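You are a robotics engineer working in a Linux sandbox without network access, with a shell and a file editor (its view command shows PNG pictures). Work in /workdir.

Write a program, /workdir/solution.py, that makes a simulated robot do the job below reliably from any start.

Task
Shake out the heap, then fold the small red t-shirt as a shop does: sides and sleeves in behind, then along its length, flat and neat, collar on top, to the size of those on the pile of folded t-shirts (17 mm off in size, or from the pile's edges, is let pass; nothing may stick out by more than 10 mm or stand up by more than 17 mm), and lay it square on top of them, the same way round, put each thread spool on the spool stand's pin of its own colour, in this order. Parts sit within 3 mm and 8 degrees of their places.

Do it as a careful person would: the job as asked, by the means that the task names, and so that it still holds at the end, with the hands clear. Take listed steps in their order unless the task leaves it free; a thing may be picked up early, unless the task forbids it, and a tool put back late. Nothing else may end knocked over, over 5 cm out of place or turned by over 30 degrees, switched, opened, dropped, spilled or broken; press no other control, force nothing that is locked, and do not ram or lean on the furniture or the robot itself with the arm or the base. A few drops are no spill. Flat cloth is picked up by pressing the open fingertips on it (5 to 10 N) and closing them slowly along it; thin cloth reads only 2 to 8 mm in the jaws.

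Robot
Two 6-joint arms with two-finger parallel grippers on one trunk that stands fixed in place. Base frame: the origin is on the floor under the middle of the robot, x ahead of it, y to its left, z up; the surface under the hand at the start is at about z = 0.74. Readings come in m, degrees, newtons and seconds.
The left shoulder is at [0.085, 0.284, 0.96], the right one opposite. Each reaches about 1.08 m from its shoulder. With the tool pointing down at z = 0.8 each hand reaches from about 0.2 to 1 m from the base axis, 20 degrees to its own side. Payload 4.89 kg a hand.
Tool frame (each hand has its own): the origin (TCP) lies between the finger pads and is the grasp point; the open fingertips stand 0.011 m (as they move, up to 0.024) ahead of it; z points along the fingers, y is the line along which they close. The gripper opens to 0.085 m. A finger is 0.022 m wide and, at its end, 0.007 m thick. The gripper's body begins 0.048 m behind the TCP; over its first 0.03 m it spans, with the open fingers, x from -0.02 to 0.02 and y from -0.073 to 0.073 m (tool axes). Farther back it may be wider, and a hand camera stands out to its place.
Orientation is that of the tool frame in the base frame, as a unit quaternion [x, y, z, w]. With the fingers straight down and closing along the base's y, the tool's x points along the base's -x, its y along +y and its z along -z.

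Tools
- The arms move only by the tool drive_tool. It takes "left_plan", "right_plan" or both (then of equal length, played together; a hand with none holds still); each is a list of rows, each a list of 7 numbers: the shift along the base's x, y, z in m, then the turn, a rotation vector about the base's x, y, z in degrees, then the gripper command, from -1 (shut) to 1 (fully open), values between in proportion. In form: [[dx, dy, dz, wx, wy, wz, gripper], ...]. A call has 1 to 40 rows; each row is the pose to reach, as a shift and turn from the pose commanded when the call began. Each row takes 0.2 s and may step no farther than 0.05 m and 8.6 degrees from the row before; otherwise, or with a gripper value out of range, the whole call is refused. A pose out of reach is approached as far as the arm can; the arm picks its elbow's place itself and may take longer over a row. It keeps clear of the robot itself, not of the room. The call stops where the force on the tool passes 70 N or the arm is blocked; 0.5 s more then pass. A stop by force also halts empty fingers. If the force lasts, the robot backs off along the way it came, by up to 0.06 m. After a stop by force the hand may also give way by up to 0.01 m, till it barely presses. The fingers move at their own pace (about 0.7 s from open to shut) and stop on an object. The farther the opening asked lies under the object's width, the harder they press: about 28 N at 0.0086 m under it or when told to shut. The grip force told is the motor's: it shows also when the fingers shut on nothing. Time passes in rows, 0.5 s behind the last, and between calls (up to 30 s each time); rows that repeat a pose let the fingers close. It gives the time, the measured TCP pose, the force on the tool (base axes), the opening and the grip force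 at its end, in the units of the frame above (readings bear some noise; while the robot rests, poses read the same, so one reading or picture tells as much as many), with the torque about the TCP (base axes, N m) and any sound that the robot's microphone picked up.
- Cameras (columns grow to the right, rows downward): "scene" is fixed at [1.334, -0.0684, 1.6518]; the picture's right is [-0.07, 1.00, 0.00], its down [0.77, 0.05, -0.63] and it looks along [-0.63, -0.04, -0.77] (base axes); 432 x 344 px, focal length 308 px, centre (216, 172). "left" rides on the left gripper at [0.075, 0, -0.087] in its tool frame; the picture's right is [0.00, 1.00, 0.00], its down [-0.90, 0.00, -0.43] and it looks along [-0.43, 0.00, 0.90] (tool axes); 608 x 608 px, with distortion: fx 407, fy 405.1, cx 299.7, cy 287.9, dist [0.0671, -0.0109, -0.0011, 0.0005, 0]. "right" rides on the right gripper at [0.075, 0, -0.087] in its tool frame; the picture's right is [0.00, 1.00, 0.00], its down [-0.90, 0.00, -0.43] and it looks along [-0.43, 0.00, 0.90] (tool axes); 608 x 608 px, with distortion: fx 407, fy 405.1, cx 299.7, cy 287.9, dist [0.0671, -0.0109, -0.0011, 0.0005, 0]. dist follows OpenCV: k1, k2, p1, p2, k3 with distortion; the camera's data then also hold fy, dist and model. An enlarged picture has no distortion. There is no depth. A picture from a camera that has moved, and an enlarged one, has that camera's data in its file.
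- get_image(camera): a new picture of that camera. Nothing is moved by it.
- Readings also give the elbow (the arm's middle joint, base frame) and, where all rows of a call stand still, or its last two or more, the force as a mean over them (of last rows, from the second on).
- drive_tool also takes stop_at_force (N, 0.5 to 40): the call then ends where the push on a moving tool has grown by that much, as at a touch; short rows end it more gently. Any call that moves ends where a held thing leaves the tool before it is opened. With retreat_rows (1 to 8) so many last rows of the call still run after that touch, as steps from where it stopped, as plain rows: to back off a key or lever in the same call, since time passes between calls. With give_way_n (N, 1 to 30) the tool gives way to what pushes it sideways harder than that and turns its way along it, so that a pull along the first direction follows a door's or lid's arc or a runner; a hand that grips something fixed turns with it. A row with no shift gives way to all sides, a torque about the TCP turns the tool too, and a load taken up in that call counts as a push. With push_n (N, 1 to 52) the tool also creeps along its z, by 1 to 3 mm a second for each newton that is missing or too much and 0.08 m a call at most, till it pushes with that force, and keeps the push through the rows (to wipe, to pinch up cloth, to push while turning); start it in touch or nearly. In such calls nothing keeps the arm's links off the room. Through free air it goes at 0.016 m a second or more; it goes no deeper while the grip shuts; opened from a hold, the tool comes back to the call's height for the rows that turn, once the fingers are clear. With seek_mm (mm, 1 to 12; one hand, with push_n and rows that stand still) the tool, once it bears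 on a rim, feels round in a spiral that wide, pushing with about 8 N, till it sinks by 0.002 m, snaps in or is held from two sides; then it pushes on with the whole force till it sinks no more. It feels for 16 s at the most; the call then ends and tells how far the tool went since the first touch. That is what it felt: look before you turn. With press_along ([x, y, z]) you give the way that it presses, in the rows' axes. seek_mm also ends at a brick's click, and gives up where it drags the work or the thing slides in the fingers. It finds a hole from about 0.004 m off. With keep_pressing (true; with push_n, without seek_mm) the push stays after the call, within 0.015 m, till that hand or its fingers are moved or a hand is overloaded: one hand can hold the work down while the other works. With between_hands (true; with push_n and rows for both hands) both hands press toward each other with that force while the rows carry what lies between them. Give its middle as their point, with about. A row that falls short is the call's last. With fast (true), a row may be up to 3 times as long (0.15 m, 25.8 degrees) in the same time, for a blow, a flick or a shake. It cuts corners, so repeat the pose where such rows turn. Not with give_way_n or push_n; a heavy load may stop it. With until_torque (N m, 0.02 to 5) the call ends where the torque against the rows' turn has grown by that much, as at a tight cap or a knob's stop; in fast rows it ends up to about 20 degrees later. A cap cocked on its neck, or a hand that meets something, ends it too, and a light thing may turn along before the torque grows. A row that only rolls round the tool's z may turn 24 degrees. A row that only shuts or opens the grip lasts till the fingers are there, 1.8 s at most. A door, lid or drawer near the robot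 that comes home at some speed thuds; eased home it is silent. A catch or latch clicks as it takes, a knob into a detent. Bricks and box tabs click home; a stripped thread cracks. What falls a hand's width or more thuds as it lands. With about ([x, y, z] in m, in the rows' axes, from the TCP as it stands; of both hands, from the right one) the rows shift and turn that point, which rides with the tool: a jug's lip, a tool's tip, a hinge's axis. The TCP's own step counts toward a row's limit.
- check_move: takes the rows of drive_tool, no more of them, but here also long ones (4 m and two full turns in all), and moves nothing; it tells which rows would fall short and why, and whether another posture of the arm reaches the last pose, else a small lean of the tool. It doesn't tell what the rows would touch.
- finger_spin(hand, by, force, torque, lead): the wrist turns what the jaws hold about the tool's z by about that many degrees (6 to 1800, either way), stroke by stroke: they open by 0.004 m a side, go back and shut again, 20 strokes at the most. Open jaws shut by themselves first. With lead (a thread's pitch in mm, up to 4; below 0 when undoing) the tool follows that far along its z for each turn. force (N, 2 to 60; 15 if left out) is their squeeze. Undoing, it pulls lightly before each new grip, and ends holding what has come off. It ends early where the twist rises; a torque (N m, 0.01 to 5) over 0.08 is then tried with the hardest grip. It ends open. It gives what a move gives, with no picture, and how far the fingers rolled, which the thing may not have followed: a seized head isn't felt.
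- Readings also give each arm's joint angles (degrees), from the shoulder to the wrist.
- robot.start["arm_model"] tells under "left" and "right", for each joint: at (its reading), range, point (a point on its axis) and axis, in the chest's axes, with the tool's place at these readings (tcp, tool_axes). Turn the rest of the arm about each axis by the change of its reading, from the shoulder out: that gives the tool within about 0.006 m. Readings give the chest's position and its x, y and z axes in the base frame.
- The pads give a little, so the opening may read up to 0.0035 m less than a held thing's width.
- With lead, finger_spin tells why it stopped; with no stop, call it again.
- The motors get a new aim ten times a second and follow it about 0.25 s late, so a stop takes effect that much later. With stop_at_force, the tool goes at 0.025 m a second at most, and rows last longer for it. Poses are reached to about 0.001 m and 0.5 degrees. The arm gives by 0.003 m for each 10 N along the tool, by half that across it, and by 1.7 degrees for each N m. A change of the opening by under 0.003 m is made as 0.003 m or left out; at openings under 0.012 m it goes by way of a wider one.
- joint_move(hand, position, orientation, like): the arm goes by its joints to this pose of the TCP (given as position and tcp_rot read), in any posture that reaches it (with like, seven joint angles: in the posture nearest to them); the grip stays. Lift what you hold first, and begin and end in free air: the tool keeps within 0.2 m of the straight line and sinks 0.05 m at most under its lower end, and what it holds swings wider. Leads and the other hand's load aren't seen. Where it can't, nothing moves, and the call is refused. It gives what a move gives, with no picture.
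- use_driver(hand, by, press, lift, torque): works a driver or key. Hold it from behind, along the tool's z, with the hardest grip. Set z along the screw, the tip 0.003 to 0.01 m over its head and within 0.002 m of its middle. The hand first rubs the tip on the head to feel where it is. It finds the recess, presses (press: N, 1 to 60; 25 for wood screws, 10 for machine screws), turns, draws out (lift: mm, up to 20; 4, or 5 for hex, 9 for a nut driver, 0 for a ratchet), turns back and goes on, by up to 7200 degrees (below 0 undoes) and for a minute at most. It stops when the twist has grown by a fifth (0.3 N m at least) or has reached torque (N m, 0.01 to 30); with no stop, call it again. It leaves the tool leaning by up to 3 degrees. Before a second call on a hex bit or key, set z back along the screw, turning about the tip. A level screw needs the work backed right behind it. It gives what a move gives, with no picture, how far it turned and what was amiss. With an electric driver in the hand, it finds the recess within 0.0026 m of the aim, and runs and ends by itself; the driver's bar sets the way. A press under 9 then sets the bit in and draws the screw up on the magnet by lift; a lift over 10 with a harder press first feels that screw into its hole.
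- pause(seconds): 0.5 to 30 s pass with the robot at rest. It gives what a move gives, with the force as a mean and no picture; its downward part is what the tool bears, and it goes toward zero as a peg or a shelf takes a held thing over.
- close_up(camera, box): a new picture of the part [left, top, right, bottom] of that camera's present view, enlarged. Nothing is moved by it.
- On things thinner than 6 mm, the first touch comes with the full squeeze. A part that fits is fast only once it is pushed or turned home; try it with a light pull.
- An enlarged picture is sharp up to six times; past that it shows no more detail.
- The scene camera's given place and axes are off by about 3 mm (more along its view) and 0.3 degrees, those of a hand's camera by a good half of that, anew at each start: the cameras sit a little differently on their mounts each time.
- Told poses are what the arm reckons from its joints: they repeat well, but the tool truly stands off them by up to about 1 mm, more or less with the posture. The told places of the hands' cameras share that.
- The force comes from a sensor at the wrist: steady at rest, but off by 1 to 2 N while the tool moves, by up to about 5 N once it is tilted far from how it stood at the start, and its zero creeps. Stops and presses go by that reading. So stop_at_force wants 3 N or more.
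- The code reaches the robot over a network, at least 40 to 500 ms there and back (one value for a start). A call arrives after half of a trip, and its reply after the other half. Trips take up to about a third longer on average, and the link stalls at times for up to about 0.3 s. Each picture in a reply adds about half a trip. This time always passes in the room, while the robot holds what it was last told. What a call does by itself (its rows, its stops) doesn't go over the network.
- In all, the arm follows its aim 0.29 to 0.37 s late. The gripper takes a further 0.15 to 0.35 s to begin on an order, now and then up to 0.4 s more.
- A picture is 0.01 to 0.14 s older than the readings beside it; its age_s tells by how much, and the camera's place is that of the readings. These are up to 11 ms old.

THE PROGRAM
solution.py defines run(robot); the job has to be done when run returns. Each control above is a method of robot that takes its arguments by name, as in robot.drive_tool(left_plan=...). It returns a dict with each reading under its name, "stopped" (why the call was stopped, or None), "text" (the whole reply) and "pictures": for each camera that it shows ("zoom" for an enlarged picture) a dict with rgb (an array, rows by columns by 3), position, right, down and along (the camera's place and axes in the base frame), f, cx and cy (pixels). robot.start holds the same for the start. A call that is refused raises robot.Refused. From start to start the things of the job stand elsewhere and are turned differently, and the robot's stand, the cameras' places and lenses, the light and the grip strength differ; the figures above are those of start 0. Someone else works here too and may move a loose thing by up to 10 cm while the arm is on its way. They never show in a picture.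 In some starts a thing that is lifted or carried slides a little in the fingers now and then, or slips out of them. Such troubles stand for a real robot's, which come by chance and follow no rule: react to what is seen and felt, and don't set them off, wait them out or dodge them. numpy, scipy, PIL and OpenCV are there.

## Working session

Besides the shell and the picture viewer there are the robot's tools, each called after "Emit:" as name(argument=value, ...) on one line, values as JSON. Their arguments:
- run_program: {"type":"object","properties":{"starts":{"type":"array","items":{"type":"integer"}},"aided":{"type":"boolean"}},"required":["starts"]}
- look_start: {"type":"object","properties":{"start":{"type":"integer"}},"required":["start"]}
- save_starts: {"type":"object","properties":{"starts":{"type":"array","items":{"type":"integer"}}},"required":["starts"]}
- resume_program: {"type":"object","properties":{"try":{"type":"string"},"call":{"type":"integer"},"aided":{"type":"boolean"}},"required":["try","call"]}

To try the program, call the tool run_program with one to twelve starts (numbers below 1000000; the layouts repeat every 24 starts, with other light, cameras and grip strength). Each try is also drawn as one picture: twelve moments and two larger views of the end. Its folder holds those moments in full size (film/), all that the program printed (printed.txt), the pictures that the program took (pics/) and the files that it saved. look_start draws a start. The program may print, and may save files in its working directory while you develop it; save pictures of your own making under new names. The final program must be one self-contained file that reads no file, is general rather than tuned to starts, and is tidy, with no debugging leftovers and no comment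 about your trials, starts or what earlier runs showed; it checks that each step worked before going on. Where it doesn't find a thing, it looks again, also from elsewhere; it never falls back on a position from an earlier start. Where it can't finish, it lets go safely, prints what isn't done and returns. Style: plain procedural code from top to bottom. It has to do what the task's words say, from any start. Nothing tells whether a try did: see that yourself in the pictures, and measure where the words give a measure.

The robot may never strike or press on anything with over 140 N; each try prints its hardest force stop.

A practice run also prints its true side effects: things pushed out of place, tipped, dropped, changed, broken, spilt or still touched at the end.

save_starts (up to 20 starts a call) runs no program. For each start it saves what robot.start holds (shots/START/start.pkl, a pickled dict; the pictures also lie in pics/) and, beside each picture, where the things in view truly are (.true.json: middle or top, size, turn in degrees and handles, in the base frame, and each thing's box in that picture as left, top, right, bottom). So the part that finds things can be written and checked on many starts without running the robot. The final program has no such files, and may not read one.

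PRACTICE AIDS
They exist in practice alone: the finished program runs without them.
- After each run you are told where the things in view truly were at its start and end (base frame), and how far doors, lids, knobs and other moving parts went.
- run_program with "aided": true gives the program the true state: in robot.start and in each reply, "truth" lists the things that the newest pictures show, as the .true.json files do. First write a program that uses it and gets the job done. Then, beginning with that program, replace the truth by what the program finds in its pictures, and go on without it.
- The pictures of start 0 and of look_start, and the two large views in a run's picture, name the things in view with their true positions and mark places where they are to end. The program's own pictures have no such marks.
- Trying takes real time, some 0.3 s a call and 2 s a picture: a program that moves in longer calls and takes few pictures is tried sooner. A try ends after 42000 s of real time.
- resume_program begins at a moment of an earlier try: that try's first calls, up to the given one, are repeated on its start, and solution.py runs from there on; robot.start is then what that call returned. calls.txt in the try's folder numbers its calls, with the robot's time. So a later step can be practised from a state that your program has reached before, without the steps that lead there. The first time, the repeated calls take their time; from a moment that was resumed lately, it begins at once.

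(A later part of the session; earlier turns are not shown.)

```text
#60 get_image t=None real=1 {'camera': 'right'}
   TRUTH own [[0.861, -0.029, 0.746], [0.873, -0.149, 0.758], [0.59, -0.124, 0.78], [0.566, -0.069, 0.772]] neck [0.53, -0.104, 0.742] open 0.48 top 0.786 corners [[0.533, -0.018, 0.768], [0.517, -0.182, 0.754], [0.891, -0.183, 0.742], [0.911, -0.007, 0.746]]
#61 drive_tool t=154.8 real=1 rows=2 r[0.7078, -0.1212, 1.1957] w=0.0851 F=[0.0, -0.7, 0.2] 
#62 get_image t=None real=1 {'camera': 'right'}
   TRUTH own [[0.861, -0.029, 0.746], [0.873, -0.149, 0.758], [0.59, -0.124, 0.78], [0.566, -0.069, 0.772]] neck [0.53, -0.104, 0.742] open 0.48 top 0.786 corners [[0.533, -0.018, 0.768], [0.517, -0.182, 0.754], [0.891, -0.183, 0.742], [0.911, -0.007, 0.746]]
#63 drive_tool t=156.7 real=1 rows=1 r[0.7034, -0.1217, 1.2059] w=0.0851 F=[0.0, -0.4, 0.1] 
#64 get_image t=None real=1 {'camera': 'right'}
   TRUTH own [[0.861, -0.029, 0.746], [0.873, -0.149, 0.758], [0.59, -0.124, 0.78], [0.566, -0.069, 0.772]] neck [0.53, -0.104, 0.742] open 0.48 top 0.786 corners [[0.533, -0.018, 0.768], [0.517, -0.182, 0.754], [0.891, -0.183, 0.742], [0.911, -0.007, 0.746]]
#65 drive_tool t=158.6 real=1 rows=1 r[0.7016, -0.1223, 1.2062] w=0.0851 F=[-0.3, -0.7, 0.1] 
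#66 get_image t=None real=1 {'camera': 'right'}
   TRUTH own [[0.861, -0.029, 0.746], [0.873, -0.149, 0.758], [0.59, -0.124, 0.78], [0.566, -0.069, 0.772]] neck [0.53, -0.104, 0.742] open 0.48 top 0.786 corners [[0.533, -0.018, 0.768], [0.517, -0.182, 0.754], [0.891, -0.183, 0.742], [0.911, -0.007, 0.746]]
#67 close_up t=None real=1 {'camera': 'scene', 'box': [126, 111, 310, 258]}

start 9: the program ran to its end; ended at 126 s after 60 calls; force stops 0; side effects: none; picture: runs/006_start9/film.png
truly, at the start (base frame, m): small red t-shirt middle [0.846, -0.639, 0.772], its own corners (two of the hem, then the upper outer ends) [[0.767, -0.635, 0.741], [0.84, -0.635, 0.741], [0.884, -0.743, 0.741], [0.8, -0.557, 0.741]], the middle of its top edge [0.927, -0.671, 0.745], 21% lying open; red thread spool middle [0.36, 0.137, 0.752], turned 94.0 degrees; orange thread spool middle [0.579, 0.014, 0.758], turned 126.0 degrees; yellow thread spool middle [0.473, 0.196, 0.767], turned 90.0 degrees; green thread spool middle [0.404, 0.089, 0.767], turned -138.0 degrees; blue thread spool middle [0.415, 0.224, 0.767], turned -48.0 degrees; purple thread spool middle [0.527, 0.196, 0.767], turned 90.0 degrees; black thread spool middle [0.484, 0.112, 0.767], turned -101.0 degrees; grey sewing board middle [0.555, 0.14, 0.744], turned -90.0 degrees; spool stand middle [0.647, 0.14, 0.77], turned -90.0 degrees
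truly, at the end (base frame, m): small red t-shirt middle [0.539, -0.246, 0.752], its own corners (two of the hem, then the upper outer ends) [[0.737, -0.178, 0.784], [0.727, -0.299, 0.758], [0.471, -0.319, 0.753], [0.432, -0.222, 0.762]], the middle of its top edge [0.387, -0.261, 0.742], 48% lying open; red thread spool middle [0.36, 0.137, 0.752], turned 94.0 degrees; orange thread spool middle [0.579, 0.014, 0.758], turned 126.0 degrees; yellow thread spool middle [0.473, 0.196, 0.767], turned 90.0 degrees; green thread spool middle [0.404, 0.089, 0.767], turned -138.0 degrees; blue thread spool middle [0.415, 0.224, 0.767], turned -48.0 degrees; purple thread spool middle [0.527, 0.196, 0.767], turned 90.0 degrees; black thread spool middle [0.484, 0.112, 0.767], turned -101.0 degrees; grey sewing board middle [0.555, 0.14, 0.744], turned -90.0 degrees; spool stand middle [0.647, 0.14, 0.77], turned -90.0 degrees
61, 0.742] open 0.55 top 0.797 corners [[0.366, -0.34, 0.774], [0.73, -0.401, 0.753], [0.732, -0.088, 0.748], [0.385, -0.154, 0.761]]
#44 drive_tool t=100.9 real=1 rows=2 r[0.6063, -0.249, 1.1891] w=0.0852 F=[0.3, 1.5, 0.1] 
#45 get_image t=None real=1 {'camera': 'right'}
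   TRUTH own [[0.732, -0.088, 0.748], [0.726, -0.398, 0.744], [0.471, -0.319, 0.753], [0.429, -0.223, 0.762]] neck [0.387, -0.261, 0.742] open 0.55 top 0.797 corners [[0.366, -0.34, 0.774], [0.73, -0.401, 0.753], [0.732, -0.088, 0.748], [0.385, -0.154, 0.761]]
#46 drive_tool t=104.1 real=2 rows=11 l[0.7156, -0.1005, 0.8642] w=0.0304 F=[-0.1, -0.4, -0.1] r[0.71, -0.3849, 0.8643] w=0.0300 F=[-0.8, 0.4, 0.3] 
#47 drive_tool t=105.9 real=7 rows=5 l[0.7161, -0.1006, 0.7664] w=0.0304 F=[-0.1, 0.4, 5.3] r[0.7101, -0.3848, 0.7667] w=0.0300 F=[-0.6, 0.0, 3.4] 
#48 drive_tool t=108.0 real=21 rows=4 l[0.716, -0.1115, 0.7674] w=0.0024 F=[0.3, 1.3, 4.1] r[0.7102, -0.3737, 0.7673] w=0.0040 F=[-1.6, 0.4, 4.4] 
held ['left', 'right']
#49 drive_tool t=110.0 real=20 rows=6 l[0.7155, -0.1859, 0.7815] w=0.0024 F=[-0.3, -0.1, 0.3] 
#50 close_up t=None real=2 {'camera': 'scene', 'box': [119, 123, 309, 275]}
#51 drive_tool t=113.6 real=34 rows=7 l[0.7154, -0.0363, 0.881] w=0.0244 F=[0.1, -0.1, 0.0] 
#52 drive_tool t=115.6 real=17 rows=6 r[0.71, -0.2999, 0.7825] w=0.0040 F=[-0.8, 0.5, 0.3] 
#53 close_up t=None real=1 {'camera': 'scene', 'box': [119, 123, 309, 275]}
#54 drive_tool t=118.5 real=12 rows=7 r[0.7097, -0.4503, 0.8821] w=0.0240 F=[-0.3, 0.6, -0.1] 
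#55 drive_tool t=122.1 real=2 rows=10 l[0.4498, 0.2494, 1.0493] w=0.0852 F=[0.7, -0.3, -0.5] 
#56 drive_tool t=124.4 real=1 rows=8 r[0.6038, -0.249, 1.1394] w=0.0852 F=[0.3, 0.7, 0.4] 
#57 get_image t=None real=1 {'camera': 'right'}
   TRUTH own [[0.737, -0.178, 0.784], [0.727, -0.299, 0.758], [0.471, -0.319, 0.753], [0.432, -0.222, 0.762]] neck [0.387, -0.261, 0.742] open 0.48 top 0.797 corners [[0.385, -0.154, 0.761], [0.366, -0.34, 0.774], [0.751, -0.318, 0.745], [0.734, -0.147, 0.753]]
#58 drive_tool t=125.9 real=1 rows=2 r[0.61, -0.2474, 1.1894] w=0.0852 F=[-0.4, 1.0, 0.1] 
#59 get_image t=None real=1 {'camera': 'right'}
   TRUTH own [[0.737, -0.178, 0.784], [0.727, -0.299, 0.758], [0.471, -0.319, 0.753], [0.432, -0.222, 0.762]] neck [0.387, -0.261, 0.742] open 0.48 top 0.797 corners [[0.385, -0.154, 0.761], [0.366, -0.34, 0.774], [0.751, -0.318, 0.745], [0.734, -0.147, 0.753]]
#60 close_up t=None real=0 {'camera': 'scene', 'box': [119, 123, 309, 275]}

start 10: the program ran to its end; ended at 107 s after 55 calls; force stops 0; side effects: none; picture: runs/006_start10/film.png
truly, at the start (base frame, m): small red t-shirt middle [0.926, -0.414, 0.772], its own corners (two of the hem, then the upper outer ends) [[0.848, -0.427, 0.741], [0.919, -0.412, 0.741], [0.985, -0.508, 0.741], [0.864, -0.343, 0.741]], the middle of its top edge [1.012, -0.429, 0.745], 21% lying open; red thread spool middle [0.468, 0.34, 0.767], turned 90.0 degrees; orange thread spool middle [0.517, 0.215, 0.758], turned 126.0 degrees; yellow thread spool middle [0.523, 0.455, 0.752], turned -170.0 degrees; green thread spool middle [0.43, 0.222, 0.752], turned -18.0 degrees; blue thread spool middle [0.481, 0.398, 0.767], turned -97.0 degrees; purple thread spool middle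 [0.577, 0.396, 0.767], turned 90.0 degrees; black thread spool middle [0.514, 0.29, 0.767], turned -142.0 degrees; grey sewing board middle [0.605, 0.34, 0.744], turned -90.0 degrees; spool stand middle [0.697, 0.34, 0.77], turned -90.0 degrees; folded t-shirt middle [0.577, -0.367, 0.771], turned -82.0 degrees; folded t-shirt middle [0.589, -0.357, 0.75], turned -85.0 degrees
truly, at the end (base frame, m): small red t-shirt middle [0.584, -0.049, 0.752], its own corners (two of the hem, then the upper outer ends) [[0.782, 0.021, 0.77], [0.768, -0.1, 0.757], [0.511, -0.114, 0.766], [0.453, -0.023, 0.769]], the middle of its top edge [0.484, -0.064, 0.742], 48% lying open; red thread spool middle [0.468, 0.34, 0.767], turned 90.0 degrees; orange thread spool middle [0.517, 0.215, 0.758], turned 126.0 degrees; yellow thread spool middle [0.523, 0.455, 0.752], turned -170.0 degrees; green thread spool middle [0.43, 0.222, 0.752], turned -18.0 degrees; blue thread spool middle [0.481, 0.398, 0.767], turned -97.0 degrees; purple thread spool middle [0.577, 0.396, 0.767], turned 90.0 degrees; black thread spool middle [0.514, 0.29, 0.767], turned -142.0 degrees; grey sewing board middle [0.605, 0.34, 0.744], turned -90.0 degrees; spool stand middle [0.697, 0.34, 0.77], turned -90.0 degrees
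812] w=0.0029 F=[0.0, 0.2, 0.8] 
#35 close_up t=None real=7 {'camera': 'scene', 'box': [138, 95, 321, 242]}
#36 drive_tool t=73.9 real=59 rows=7 l[0.4747, 0.1119, 0.8813] w=0.0239 F=[-0.4, -0.1, 0.1] 
#37 drive_tool t=75.9 real=35 rows=6 r[0.516, -0.0799, 0.7804] w=0.0043 F=[0.7, 0.2, 0.4] 
#38 close_up t=None real=3 {'camera': 'scene', 'box': [138, 95, 321, 242]}
#39 drive_tool t=78.8 real=32 rows=7 r[0.517, -0.2302, 0.8798] w=0.0245 F=[0.3, 0.6, -0.5] 
#40 drive_tool t=81.0 real=1 rows=7 l[0.4497, 0.3708, 1.0488] w=0.0848 F=[-0.4, -0.4, -0.4] 
#41 drive_tool t=83.5 real=2 rows=8 r[0.6536, -0.0498, 1.1369] w=0.0851 F=[1.0, -0.2, 0.1] 
#42 get_image t=None real=1 {'camera': 'right'}
   TRUTH own [[0.77, 0.107, 0.747], [0.766, -0.203, 0.742], [0.511, -0.113, 0.767], [0.453, -0.023, 0.769]] neck [0.484, -0.064, 0.742] open 0.53 top 0.803 corners [[0.431, 0.035, 0.755], [0.436, -0.138, 0.743], [0.766, -0.203, 0.742], [0.77, 0.107, 0.747]]
#43 drive_tool t=87.8 real=3 rows=11 l[0.7536, 0.0933, 0.8649] w=0.0239 F=[-0.5, -0.1, 0.4] r[0.7506, -0.1894, 0.8656] w=0.0245 F=[0.7, 0.4, 0.1] 
#44 drive_tool t=89.5 real=7 rows=5 l[0.7542, 0.0934, 0.7664] w=0.0239 F=[-0.4, -0.2, 3.9] r[0.7506, -0.1893, 0.766] w=0.0245 F=[1.0, 0.2, 1.3] 
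#45 drive_tool t=91.3 real=20 rows=2 l[0.7543, 0.0846, 0.7669] w=0.0020 F=[-0.7, 0.1, 2.9] r[0.7498, -0.1808, 0.7666] w=0.0023 F=[0.9, 0.1, 0.9] 
held ['left', 'right']
#46 drive_tool t=94.1 real=34 rows=6 l[0.7539, 0.0095, 0.7811] w=0.0020 F=[-0.3, 0.2, 0.6] 
#47 close_up t=None real=2 {'camera': 'scene', 'box': [138, 95, 321, 242]}
#48 drive_tool t=97.1 real=34 rows=7 l[0.7535, 0.1601, 0.8811] w=0.0239 F=[-0.6, -0.9, 0.1] 
#49 drive_tool t=99.0 real=20 rows=6 r[0.7499, -0.1047, 0.7819] w=0.0023 F=[1.0, 0.1, 0.1] 
#50 close_up t=None real=2 {'camera': 'scene', 'box': [138, 95, 321, 242]}
#51 drive_tool t=101.8 real=13 rows=7 r[0.7497, -0.2557, 0.8824] w=0.0245 F=[0.6, 0.7, -0.7] 
#52 drive_tool t=104.5 real=2 rows=10 l[0.4497, 0.3703, 1.0484] w=0.0851 F=[-0.3, -0.1, -0.1] 
#53 drive_tool t=106.9 real=2 rows=8 r[0.6544, -0.0502, 1.1395] w=0.0851 F=[0.4, 0.5, -0.2] 
#54 get_image t=None real=1 {'camera': 'right'}
   TRUTH own [[0.782, 0.021, 0.77], [0.768, -0.1, 0.757], [0.511, -0.114, 0.766], [0.453, -0.023, 0.769]] neck [0.484, -0.064, 0.742] open 0.48 top 0.804 corners [[0.431, 0.035, 0.755], [0.436, -0.138, 0.743], [0.799, -0.142, 0.742], [0.799, 0.047, 0.747]]
#55 close_up t=None real=0 {'camera': 'scene', 'box': [138, 95, 321, 242]}

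start 13: the program ran to its end; ended at 134 s after 60 calls; force stops 0; side effects: none; picture: runs/006_start13/film.png
truly, at the start (base frame, m): small red t-shirt middle [0.929, -0.276, 0.772], its own corners (two of the hem, then the upper outer ends) [[0.851, -0.262, 0.741], [0.923, -0.271, 0.741], [0.954, -0.384, 0.741], [0.894, -0.189, 0.741]], the middle of its top edge [1.006, -0.318, 0.745], 21% lying open; red thread spool middle [0.528, 0.39, 0.767], turned 23.0 degrees; orange thread spool middle [0.627, 0.334, 0.767], turned 90.0 degrees; yellow thread spool middle [0.588, 0.466, 0.767], turned 94.0 degrees; green thread spool middle [0.518, 0.334, 0.767], turned 90.0 degrees; blue thread spool middle [0.456, 0.467, 0.752], turned 97.0 degrees; purple thread spool middle [0.627, 0.446, 0.767], turned 90.0 degrees; black thread spool middle [0.573, 0.39, 0.767], turned 90.0 degrees; grey sewing board middle [0.655, 0.39, 0.744], turned -90.0 degrees; spool stand middle [0.747, 0.39, 0.77], turned -90.0 degrees; folded t-shirt middle [0.655, -0.317, 0.771], turned -119.0 degrees; folded t-shirt middle [0.663, -0.314, 0.75], turned -122.0 degrees
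truly, at the end (base frame, m): small red t-shirt middle [0.64, 0.01, 0.752], its own corners (two of the hem, then the upper outer ends) [[0.835, 0.111, 0.759], [0.833, -0.114, 0.742], [0.515, -0.059, 0.757], [0.566, 0.098, 0.741]], the middle of its top edge [0.489, 0.011, 0.743], 54% lying open; red thread spool middle [0.528, 0.39, 0.767], turned 23.0 degrees; orange thread spool middle [0.627, 0.334, 0.767], turned 90.0 degrees; yellow thread spool middle [0.588, 0.466, 0.767], turned 94.0 degrees; green thread spool middle [0.518, 0.334, 0.767], turned 90.0 degrees; blue thread spool middle [0.456, 0.467, 0.752], turned 97.0 degrees; purple thread spool middle [0.627, 0.446, 0.767], turned 90.0 degrees; black thread spool middle [0.573, 0.39, 0.767], turned 90.0 degrees; grey sewing board middle [0.655, 0.39, 0.744], turned -90.0 degrees; spool stand middle [0.747, 0.39, 0.77], turned -90.0 degrees
] neck [0.489, 0.011, 0.743] open 0.58 top 0.805 corners [[0.46, -0.073, 0.751], [0.835, -0.147, 0.749], [0.832, 0.155, 0.751], [0.502, 0.103, 0.767]]
#44 drive_tool t=101.4 real=1 rows=2 r[0.6701, -0.0292, 1.1942] w=0.0850 F=[0.4, 0.5, -0.5] 
#45 get_image t=None real=1 {'camera': 'right'}
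   TRUTH own [[0.827, 0.145, 0.744], [0.829, -0.145, 0.742], [0.515, -0.058, 0.757], [0.566, 0.098, 0.741]] neck [0.489, 0.011, 0.743] open 0.58 top 0.805 corners [[0.46, -0.073, 0.751], [0.835, -0.147, 0.749], [0.832, 0.155, 0.751], [0.502, 0.103, 0.767]]
#46 drive_tool t=105.6 real=3 rows=12 l[0.8108, 0.1254, 0.8642] w=0.0242 F=[0.3, 0.0, -0.4] r[0.8131, -0.1264, 0.8644] w=0.0246 F=[0.2, 0.4, 0.6] 
#47 drive_tool t=107.6 real=10 rows=5 l[0.8114, 0.1259, 0.7669] w=0.0246 F=[0.2, -0.7, 4.7] r[0.8134, -0.1261, 0.7666] w=0.0246 F=[-0.6, 0.4, 4.0] 
#48 drive_tool t=110.0 real=32 rows=2 l[0.8119, 0.1169, 0.7673] w=0.0027 F=[-0.2, 0.8, 3.9] r[0.8138, -0.117, 0.7668] w=0.0031 F=[0.2, 0.1, 2.8] 
held ['left', 'right']
#49 drive_tool t=112.3 real=31 rows=6 l[0.8107, 0.0716, 0.7812] w=0.0023 F=[-0.2, -0.7, 0.6] 
#50 close_up t=None real=6 {'camera': 'scene', 'box': [137, 108, 328, 262]}
#51 drive_tool t=116.7 real=42 rows=7 l[0.8111, 0.2216, 0.8816] w=0.0246 F=[-0.3, -0.9, -0.1] 
#52 drive_tool t=118.9 real=20 rows=6 r[0.8129, -0.0724, 0.7816] w=0.0027 F=[0.4, 0.0, 0.3] 
#53 close_up t=None real=4 {'camera': 'scene', 'box': [137, 108, 328, 262]}
#54 drive_tool t=123.2 real=18 rows=7 r[0.8135, -0.2219, 0.882] w=0.0242 F=[0.0, -0.1, 0.2] 
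#55 drive_tool t=127.2 real=2 rows=10 l[0.4504, 0.4202, 1.0502] w=0.0850 F=[0.2, 0.2, 0.2] 
#56 drive_tool t=130.7 real=2 rows=8 r[0.6822, -0.0171, 1.1417] w=0.0850 F=[0.1, 0.5, 0.3] 
#57 get_image t=None real=1 {'camera': 'right'}
   TRUTH own [[0.835, 0.111, 0.759], [0.833, -0.114, 0.742], [0.515, -0.059, 0.757], [0.566, 0.098, 0.741]] neck [0.489, 0.011, 0.743] open 0.54 top 0.805 corners [[0.46, -0.073, 0.751], [0.842, -0.115, 0.746], [0.833, 0.13, 0.751], [0.502, 0.103, 0.767]]
#58 drive_tool t=133.0 real=1 rows=2 r[0.6761, -0.0313, 1.1939] w=0.0850 F=[0.0, 0.7, 0.2] 
#59 get_image t=None real=1 {'camera': 'right'}
   TRUTH own [[0.835, 0.111, 0.759], [0.833, -0.114, 0.742], [0.515, -0.059, 0.757], [0.566, 0.098, 0.741]] neck [0.489, 0.011, 0.743] open 0.54 top 0.805 corners [[0.46, -0.073, 0.751], [0.842, -0.115, 0.746], [0.833, 0.13, 0.751], [0.502, 0.103, 0.767]]
#60 close_up t=None real=1 {'camera': 'scene', 'box': [137, 108, 328, 262]}

start 20: the program ran to its end; ended at 110 s after 61 calls; force stops 1, the hardest at 70 N; side effects: none; picture: runs/006_start20/film.png
truly, at the start (base frame, m): small red t-shirt middle [0.741, -0.751, 0.772], its own corners (two of the hem, then the upper outer ends) [[0.667, -0.779, 0.741], [0.734, -0.75, 0.741], [0.818, -0.831, 0.741], [0.666, -0.694, 0.741]], the middle of its top edge [0.828, -0.748, 0.745], 21% lying open; red thread spool middle [0.318, 0.04, 0.767], turned 90.0 degrees; orange thread spool middle [0.506, -0.071, 0.758], turned -130.0 degrees; yellow thread spool middle [0.373, 0.096, 0.767], turned 90.0 degrees; green thread spool middle [0.291, -0.012, 0.767], turned 158.0 degrees; blue thread spool middle [0.311, 0.109, 0.767], turned -151.0 degrees; purple thread spool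 middle [0.427, 0.096, 0.767], turned 90.0 degrees; black thread spool middle [0.407, 0.048, 0.767], turned -8.0 degrees; spool stand middle [0.547, 0.04, 0.77], turned -90.0 degrees; grey sewing board middle [0.455, 0.04, 0.744], turned -90.0 degrees; folded t-shirt middle [0.39, -0.686, 0.771], turned -76.0 degrees; folded t-shirt middle [0.4, -0.673, 0.75], turned -79.0 degrees
truly, at the end (base frame, m): small red t-shirt middle [0.543, -0.336, 0.751], its own corners (two of the hem, then the upper outer ends) [[0.741, -0.19, 0.746], [0.707, -0.406, 0.759], [0.466, -0.389, 0.757], [0.427, -0.302, 0.759]], the middle of its top edge [0.37, -0.355, 0.743], 51% lying open; red thread spool middle [0.318, 0.04, 0.767], turned 90.0 degrees; orange thread spool middle [0.506, -0.071, 0.758], turned -130.0 degrees; yellow thread spool middle [0.373, 0.096, 0.767], turned 90.0 degrees; green thread spool middle [0.291, -0.012, 0.767], turned 158.0 degrees; blue thread spool middle [0.311, 0.109, 0.767], turned -151.0 degrees; purple thread spool middle [0.427, 0.096, 0.767], turned 90.0 degrees; black thread spool middle [0.407, 0.048, 0.767], turned -8.0 degrees; grey sewing board middle [0.455, 0.04, 0.744], turned -90.0 degrees; spool stand middle [0.547, 0.04, 0.77], turned -90.0 degrees
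48] w=0.0239 F=[0.5, 0.1, 0.2] stops so far: 1, the hardest at 70 N
#48 drive_tool t=91.2 real=9 rows=5 l[0.7192, -0.1925, 0.767] w=0.0236 F=[-1.0, 0.9, 4.0] r[0.6942, -0.48, 0.7678] w=0.0243 F=[-1.5, 0.2, 8.4] stops so far: 1, the hardest at 70 N
#49 drive_tool t=92.9 real=23 rows=2 l[0.7187, -0.2012, 0.7674] w=0.0019 F=[-0.1, 1.3, 2.7] r[0.6941, -0.471, 0.7676] w=0.0049 F=[-0.7, 0.3, 5.4] stops so far: 1, the hardest at 70 N
held ['left', 'right']
#50 drive_tool t=94.2 real=17 rows=6 l[0.7174, -0.2273, 0.8074] w=0.0019 F=[0.0, 0.6, -0.3] left hand out of reach, approached as far as the arm can: row 3 (row 3: joint 3 at its end (1 is at the shoulder); short by 0.015 m and 0.0 degrees) stops so far: 1, the hardest at 70 N
#51 close_up t=None real=1 {'camera': 'scene', 'box': [118, 149, 302, 296]}
#52 drive_tool t=95.7 real=20 rows=8 l[0.717, -0.2296, 0.8065] w=0.0122 F=[-0.2, 0.8, -0.1] left hand out of reach, approached as far as the arm can: row 1 (row 1: joint 3 at its end (1 is at the shoulder); short by 0.027 m and 0.0 degrees) stops so far: 1, the hardest at 70 N
#53 drive_tool t=97.6 real=22 rows=6 r[0.6931, -0.3907, 0.7823] w=0.0046 F=[0.2, 0.0, 0.3] stops so far: 1, the hardest at 70 N
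#54 close_up t=None real=1 {'camera': 'scene', 'box': [118, 149, 302, 296]}
#55 drive_tool t=101.2 real=21 rows=7 r[0.6935, -0.541, 0.8812] w=0.0236 F=[0.6, 0.7, 0.2] stops so far: 1, the hardest at 70 N
#56 drive_tool t=104.9 real=3 rows=14 l[0.4496, 0.2501, 1.0497] w=0.0851 F=[-0.4, 0.1, -0.3] stops so far: 1, the hardest at 70 N
#57 drive_tool t=108.0 real=2 rows=8 r[0.6051, -0.3507, 1.1384] w=0.0851 F=[-0.2, 0.3, 0.6] stops so far: 1, the hardest at 70 N
#58 get_image t=None real=1 {'camera': 'right'}
   TRUTH own [[0.741, -0.19, 0.746], [0.707, -0.406, 0.759], [0.466, -0.389, 0.757], [0.427, -0.302, 0.759]] neck [0.37, -0.355, 0.743] open 0.51 top 0.794 corners [[0.395, -0.254, 0.754], [0.373, -0.436, 0.741], [0.747, -0.413, 0.752], [0.741, -0.19, 0.746]]
#59 drive_tool t=109.2 real=1 rows=2 r[0.6167, -0.3178, 1.1887] w=0.0851 F=[-0.1, -0.2, -0.4] stops so far: 1, the hardest at 70 N
#60 get_image t=None real=1 {'camera': 'right'}
   TRUTH own [[0.741, -0.19, 0.746], [0.707, -0.406, 0.759], [0.466, -0.389, 0.757], [0.427, -0.302, 0.759]] neck [0.37, -0.355, 0.743] open 0.51 top 0.794 corners [[0.395, -0.254, 0.754], [0.373, -0.436, 0.741], [0.747, -0.413, 0.752], [0.741, -0.19, 0.746]]
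#61 close_up t=None real=0 {'camera': 'scene', 'box': [118, 149, 302, 296]}
```

```bash
cd /workdir; cat > dev/grid.py <<'E'
import sys,glob,cv2,numpy as np,re
# grid.py run tag cols size [crop]
run,tags,cols,size=sys.argv[1],sys.argv[2].split(','),int(sys.argv[3]),int(sys.argv[4])
crop=float(sys.argv[5]) if len(sys.argv)>5 else 1
only=sys.argv[6].split(',') if len(sys.argv)>6 else None
ims=[]
for d in sorted(glob.glob(f'runs/{run}_*'),key=lambda d:int(re.findall(r'\d+',d)[-1])):
    s=re.findall(r'\d+',d)[-1]
    if only and s not in only: continue
    for t in tags:
        fs=sorted(glob.glob(f'{d}/k_{t}.png')) or [None]
        for f in fs:
            c=np.zeros((size,size,3),np.uint8); hh=1
            if f:
                im=cv2.imread(f); h,w=im.shape[:2]
                if h==w and crop<1: m=int(h*(1-crop)/2); im=im[m:h-m,m:w-m]; h,w=im.shape[:2]
                k=size/max(h,w); im=cv2.resize(im,(int(w*k),int(h*k)),interpolation=cv2.INTER_AREA); c[:im.shape[0],:im.shape[1]]=im; hh=im.shape[0]
            cv2.putText(c,s+' '+(f.split('k_')[-1][:-4] if f else t),(3,15),0,0.5,(0,255,255),1); ims.append((c,hh))
while len(ims)%cols: ims.append((np.zeros((size,size,3),np.uint8),1))
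cv2.imwrite('view/m.png',np.vstack([np.hstack([x[0][:max(y[1] for y in ims[i:i+cols])] for x in ims[i:i+cols]]) for i in range(0,len(ims),cols)]))
E
python3 dev/grid.py 006 3laid,5flat 6 290 0.75; grep -h -E "^layout" runs/006_*/printed.txt; grep -E "stopped|short|keeps clear|itself" runs/006_*/printed.txt | cut -c1-330
```

```text
layout 0 {'inset': 0.01, 'close': 1, 'full': True, 'same': False, 'corner': (0.03, 0.012)}
layout 1 {'inset': 0.018, 'close': 1, 'full': False, 'same': False, 'corner': (0.024, 0.014)}
layout 10 {'inset': 0.01, 'close': 2, 'full': False, 'same': False, 'corner': (0.024, 0.014)}
layout 13 {'inset': 0.018, 'close': 2, 'full': True, 'same': False, 'corner': (0.024, 0.019)}
layout 2 {'inset': 0.026, 'close': 1, 'full': True, 'same': True, 'corner': (0.024, 0.019)}
layout 20 {'inset': 0.026, 'close': 2, 'full': False, 'same': False, 'corner': (0.024, 0.008)}
layout 3 {'inset': 0.01, 'close': 2, 'full': False, 'same': False, 'corner': (0.024, 0.008)}
layout 4 {'inset': 0.018, 'close': 2, 'full': True, 'same': False, 'corner': (0.03, 0.012)}
layout 5 {'inset': 0.026, 'close': 2, 'full': False, 'same': True, 'corner': (0.024, 0.014)}
layout 7 {'inset': 0.01, 'close': 4, 'full': True, 'same': True, 'corner': (0.024, 0.019)}
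layout 8 {'inset': 0.018, 'close': 4, 'full': False, 'same': False, 'corner': (0.024, 0.008)}
layout 9 {'inset': 0.026, 'close': 4, 'full': True, 'same': False, 'corner': (0.03, 0.012)}
runs/006_start1/printed.txt:#18 drive_tool t=40.9 real=65 rows=21 l[0.4669, 0.0287, 0.8035] w=0.0036 F=[0.0, 0.4, 0.5] r[0.4682, -0.429, 0.8052] w=0.0032 F=[-0.5, 0.5, 0.2] stops so far: 1, the hardest at 100 N stopped in row 18 (right hand): the force on the tool passed its limit at 100 N (the readings are from after the stop);
runs/006_start10/printed.txt:#15 drive_tool t=28.8 real=51 rows=6 l[0.7102, 0.1796, 1.1143] w=0.0049 F=[-0.4, -2.6, -0.3] r[0.7096, -0.2791, 1.1129] w=0.0029 F=[0.3, 3.0, -0.5] stopped in row 6 (left hand): the force on the tool changed by as much as was asked; the commanded pose now lies on the row's line, as far along as the t
runs/006_start2/printed.txt:#15 drive_tool t=28.4 real=53 rows=6 l[0.6594, 0.2326, 1.113] w=0.0036 F=[-0.3, -3.4, -1.0] r[0.6596, -0.2328, 1.1136] w=0.0031 F=[0.0, 3.0, 0.1] stopped in row 6 (left hand): the force on the tool changed by as much as was asked; the commanded pose now lies on the row's line, as far along as the tool
runs/006_start2/printed.txt:#36 drive_tool t=66.0 real=2 rows=10 l[0.673, 0.1852, 0.8979] w=0.0305 F=[0.2, -0.4, -0.1] r[0.5205, 0.1308, 0.9245] w=0.0353 F=[0.3, -0.1, 0.1] left hand out of reach, approached as far as the arm can: row 9 (row 9: the arm would meet the other arm; short by 0.035 m and 0.0 degrees) right hand out of
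runs/006_start2/printed.txt:#37 drive_tool t=66.7 real=1 rows=6 l[0.6729, 0.1853, 0.8984] w=0.0245 F=[0.0, -0.2, -1.2] r[0.5203, 0.1308, 0.9248] w=0.0305 F=[0.5, 0.1, 0.0] left hand out of reach, approached as far as the arm can: row 1 (row 1: the arm would meet the other arm; short by 0.026 m and 0.0 degrees) right hand out of 
runs/006_start2/printed.txt:#38 drive_tool t=67.6 real=1 rows=4 l[0.6756, 0.1823, 0.8907] w=0.0185 F=[0.4, 0.3, -0.7] r[0.5192, 0.1315, 0.9161] w=0.0223 F=[0.4, 0.3, -0.1] left hand out of reach, approached as far as the arm can: row 1 (row 1: the arm would meet the other arm; short by 0.03 m and 0.0 degrees) right hand out of r
runs/006_start2/printed.txt:#39 drive_tool t=69.0 real=1 rows=6 l[0.6754, 0.1823, 0.8908] w=0.0000 F=[0.5, 0.3, -0.8] r[0.5195, 0.1281, 0.9348] w=0.0000 F=[0.4, 0.1, -0.2] left hand out of reach, approached as far as the arm can: row 1 (row 1: the arm would meet the other arm; short by 0.042 m and 0.0 degrees) stops so far: 1
runs/006_start2/printed.txt:#41 drive_tool t=70.6 real=1 rows=6 l[0.6759, 0.1806, 0.8909] w=0.0060 F=[0.4, 0.2, -0.3] r[0.5189, 0.1141, 0.9338] w=0.0060 F=[0.8, 0.1, 0.3] left hand out of reach, approached as far as the arm can: row 1 (row 1: the arm would meet the other arm; short by 0.039 m and 0.0 degrees) stops so far: 1
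runs/006_start20/printed.txt:#18 drive_tool t=35.5 real=72 rows=21 l[0.4185, -0.1208, 0.8036] w=0.0049 F=[-0.2, -1.4, 0.0] r[0.4187, -0.5792, 0.806] w=0.0030 F=[0.1, 1.6, 0.2] stops so far: 1, the hardest at 70 N stopped in row 18 (right hand): the force on the tool passed its limit at 70 N (the readings are from after the stop)
runs/006_start20/printed.txt:#50 drive_tool t=94.2 real=17 rows=6 l[0.7174, -0.2273, 0.8074] w=0.0019 F=[0.0, 0.6, -0.3] left hand out of reach, approached as far as the arm can: row 3 (row 3: joint 3 at its end (1 is at the shoulder); short by 0.015 m and 0.0 degrees) stops so far: 1, the hardest at 70 N
runs/006_start20/printed.txt:#52 drive_tool t=95.7 real=20 rows=8 l[0.717, -0.2296, 0.8065] w=0.0122 F=[-0.2, 0.8, -0.1] left hand out of reach, approached as far as the arm can: row 1 (row 1: joint 3 at its end (1 is at the shoulder); short by 0.027 m and 0.0 degrees) stops so far: 1, the hardest at 70 N
runs/006_start3/printed.txt:#15 drive_tool t=32.3 real=55 rows=6 l[0.8, 0.1774, 1.1129] w=0.0060 F=[0.0, -2.2, -0.3] r[0.7998, -0.2762, 1.1136] w=0.0035 F=[-0.7, 2.6, -0.2] stopped in row 6 (right hand): the force on the tool changed by as much as was asked; the commanded pose now lies on the row's line, as far along as the tool
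runs/006_start3/printed.txt:#54 drive_tool t=106.9 real=20 rows=6 l[0.9118, 0.0278, 0.8156] w=0.0020 F=[-0.2, 0.2, 0.3] left hand out of reach, approached as far as the arm can: row 4 (row 4: joint 3 at its end (1 is at the shoulder); short by 0.009 m and 0.0 degrees)
runs/006_start3/printed.txt:#56 drive_tool t=108.6 real=16 rows=7 l[0.9101, 0.0209, 0.8072] w=0.0240 F=[-0.4, 0.1, 0.7] left hand out of reach, approached as far as the arm can: row 1 (row 1: joint 3 at its end (1 is at the shoulder); short by 0.035 m and 0.0 degrees)
runs/006_start4/printed.txt:#15 drive_tool t=31.6 real=57 rows=6 l[0.7095, 0.0746, 1.1135] w=0.0056 F=[-0.1, -2.3, -0.9] r[0.71, -0.3745, 1.1134] w=0.0033 F=[0.1, 2.6, -0.4] stopped in row 6 (left hand): the force on the tool changed by as much as was asked; the commanded pose now lies on the row's line, as far along as the tool
runs/006_start5/printed.txt:#15 drive_tool t=30.2 real=56 rows=6 l[0.6597, 0.2295, 1.1131] w=0.0041 F=[-0.1, -3.0, -0.6] r[0.659, -0.228, 1.1134] w=0.0032 F=[0.1, 2.8, -0.2] stopped in row 6 (right hand): the force on the tool changed by as much as was asked; the commanded pose now lies on the row's line, as far along as the too
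runs/006_start5/printed.txt:#33 drive_tool t=67.6 real=2 rows=10 l[0.6913, 0.18, 0.8885] w=0.0304 F=[-0.2, -0.3, -0.1] r[0.5146, 0.1342, 0.9146] w=0.0351 F=[-0.1, 0.2, 0.3] left hand out of reach, approached as far as the arm can: row 9 (row 9: the arm would meet the other arm; short by 0.012 m and 0.0 degrees) right hand out of
runs/006_start5/printed.txt:#34 drive_tool t=69.3 real=1 rows=6 l[0.7092, 0.1634, 0.8515] w=0.0244 F=[-0.3, 0.2, 0.1] r[0.5146, 0.1341, 0.914] w=0.0304 F=[-0.1, 0.4, -0.1] right hand out of reach, approached as far as the arm can: row 1 (row 1: the arm would meet the other arm; short by 0.034 m and 1.0 degrees)
runs/006_start7/printed.txt:#15 drive_tool t=45.7 real=58 rows=6 l[0.66, 0.1267, 1.1139] w=0.0047 F=[-0.6, -3.3, -0.3] r[0.6599, -0.3265, 1.1139] w=0.0032 F=[0.6, 2.9, -0.3] stopped in row 6 (left hand): the force on the tool changed by as much as was asked; the commanded pose now lies on the row's line, as far along as the tool
runs/006_start8/printed.txt:#15 drive_tool t=48.5 real=57 rows=6 l[0.7997, 0.1269, 1.1138] w=0.0038 F=[-0.2, -2.7, -0.4] r[0.7999, -0.3264, 1.1139] w=0.0032 F=[0.4, 2.1, -0.1] stopped in row 6 (left hand): the force on the tool changed by as much as was asked; the commanded pose now lies on the row's line, as far along as the to
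runs/006_start8/printed.txt:#54 drive_tool t=137.6 real=14 rows=7 l[0.8632, -0.0402, 0.7808] w=0.0234 F=[-0.5, 0.5, 0.6] left hand out of reach, approached as far as the arm can: row 1 (row 1: joint 3 at its end (1 is at the shoulder); short by 0.005 m and 0.0 degrees)
runs/006_start9/printed.txt:#15 drive_tool t=35.5 real=46 rows=6 l[0.6593, -0.0226, 1.1129] w=0.0040 F=[0.3, -2.1, -0.4] r[0.66, -0.4783, 1.1133] w=0.0040 F=[0.0, 3.3, 0.0] stopped in row 6 (right hand): the force on the tool changed by as much as was asked; the commanded pose now lies on the row's line, as far along as the tool
```

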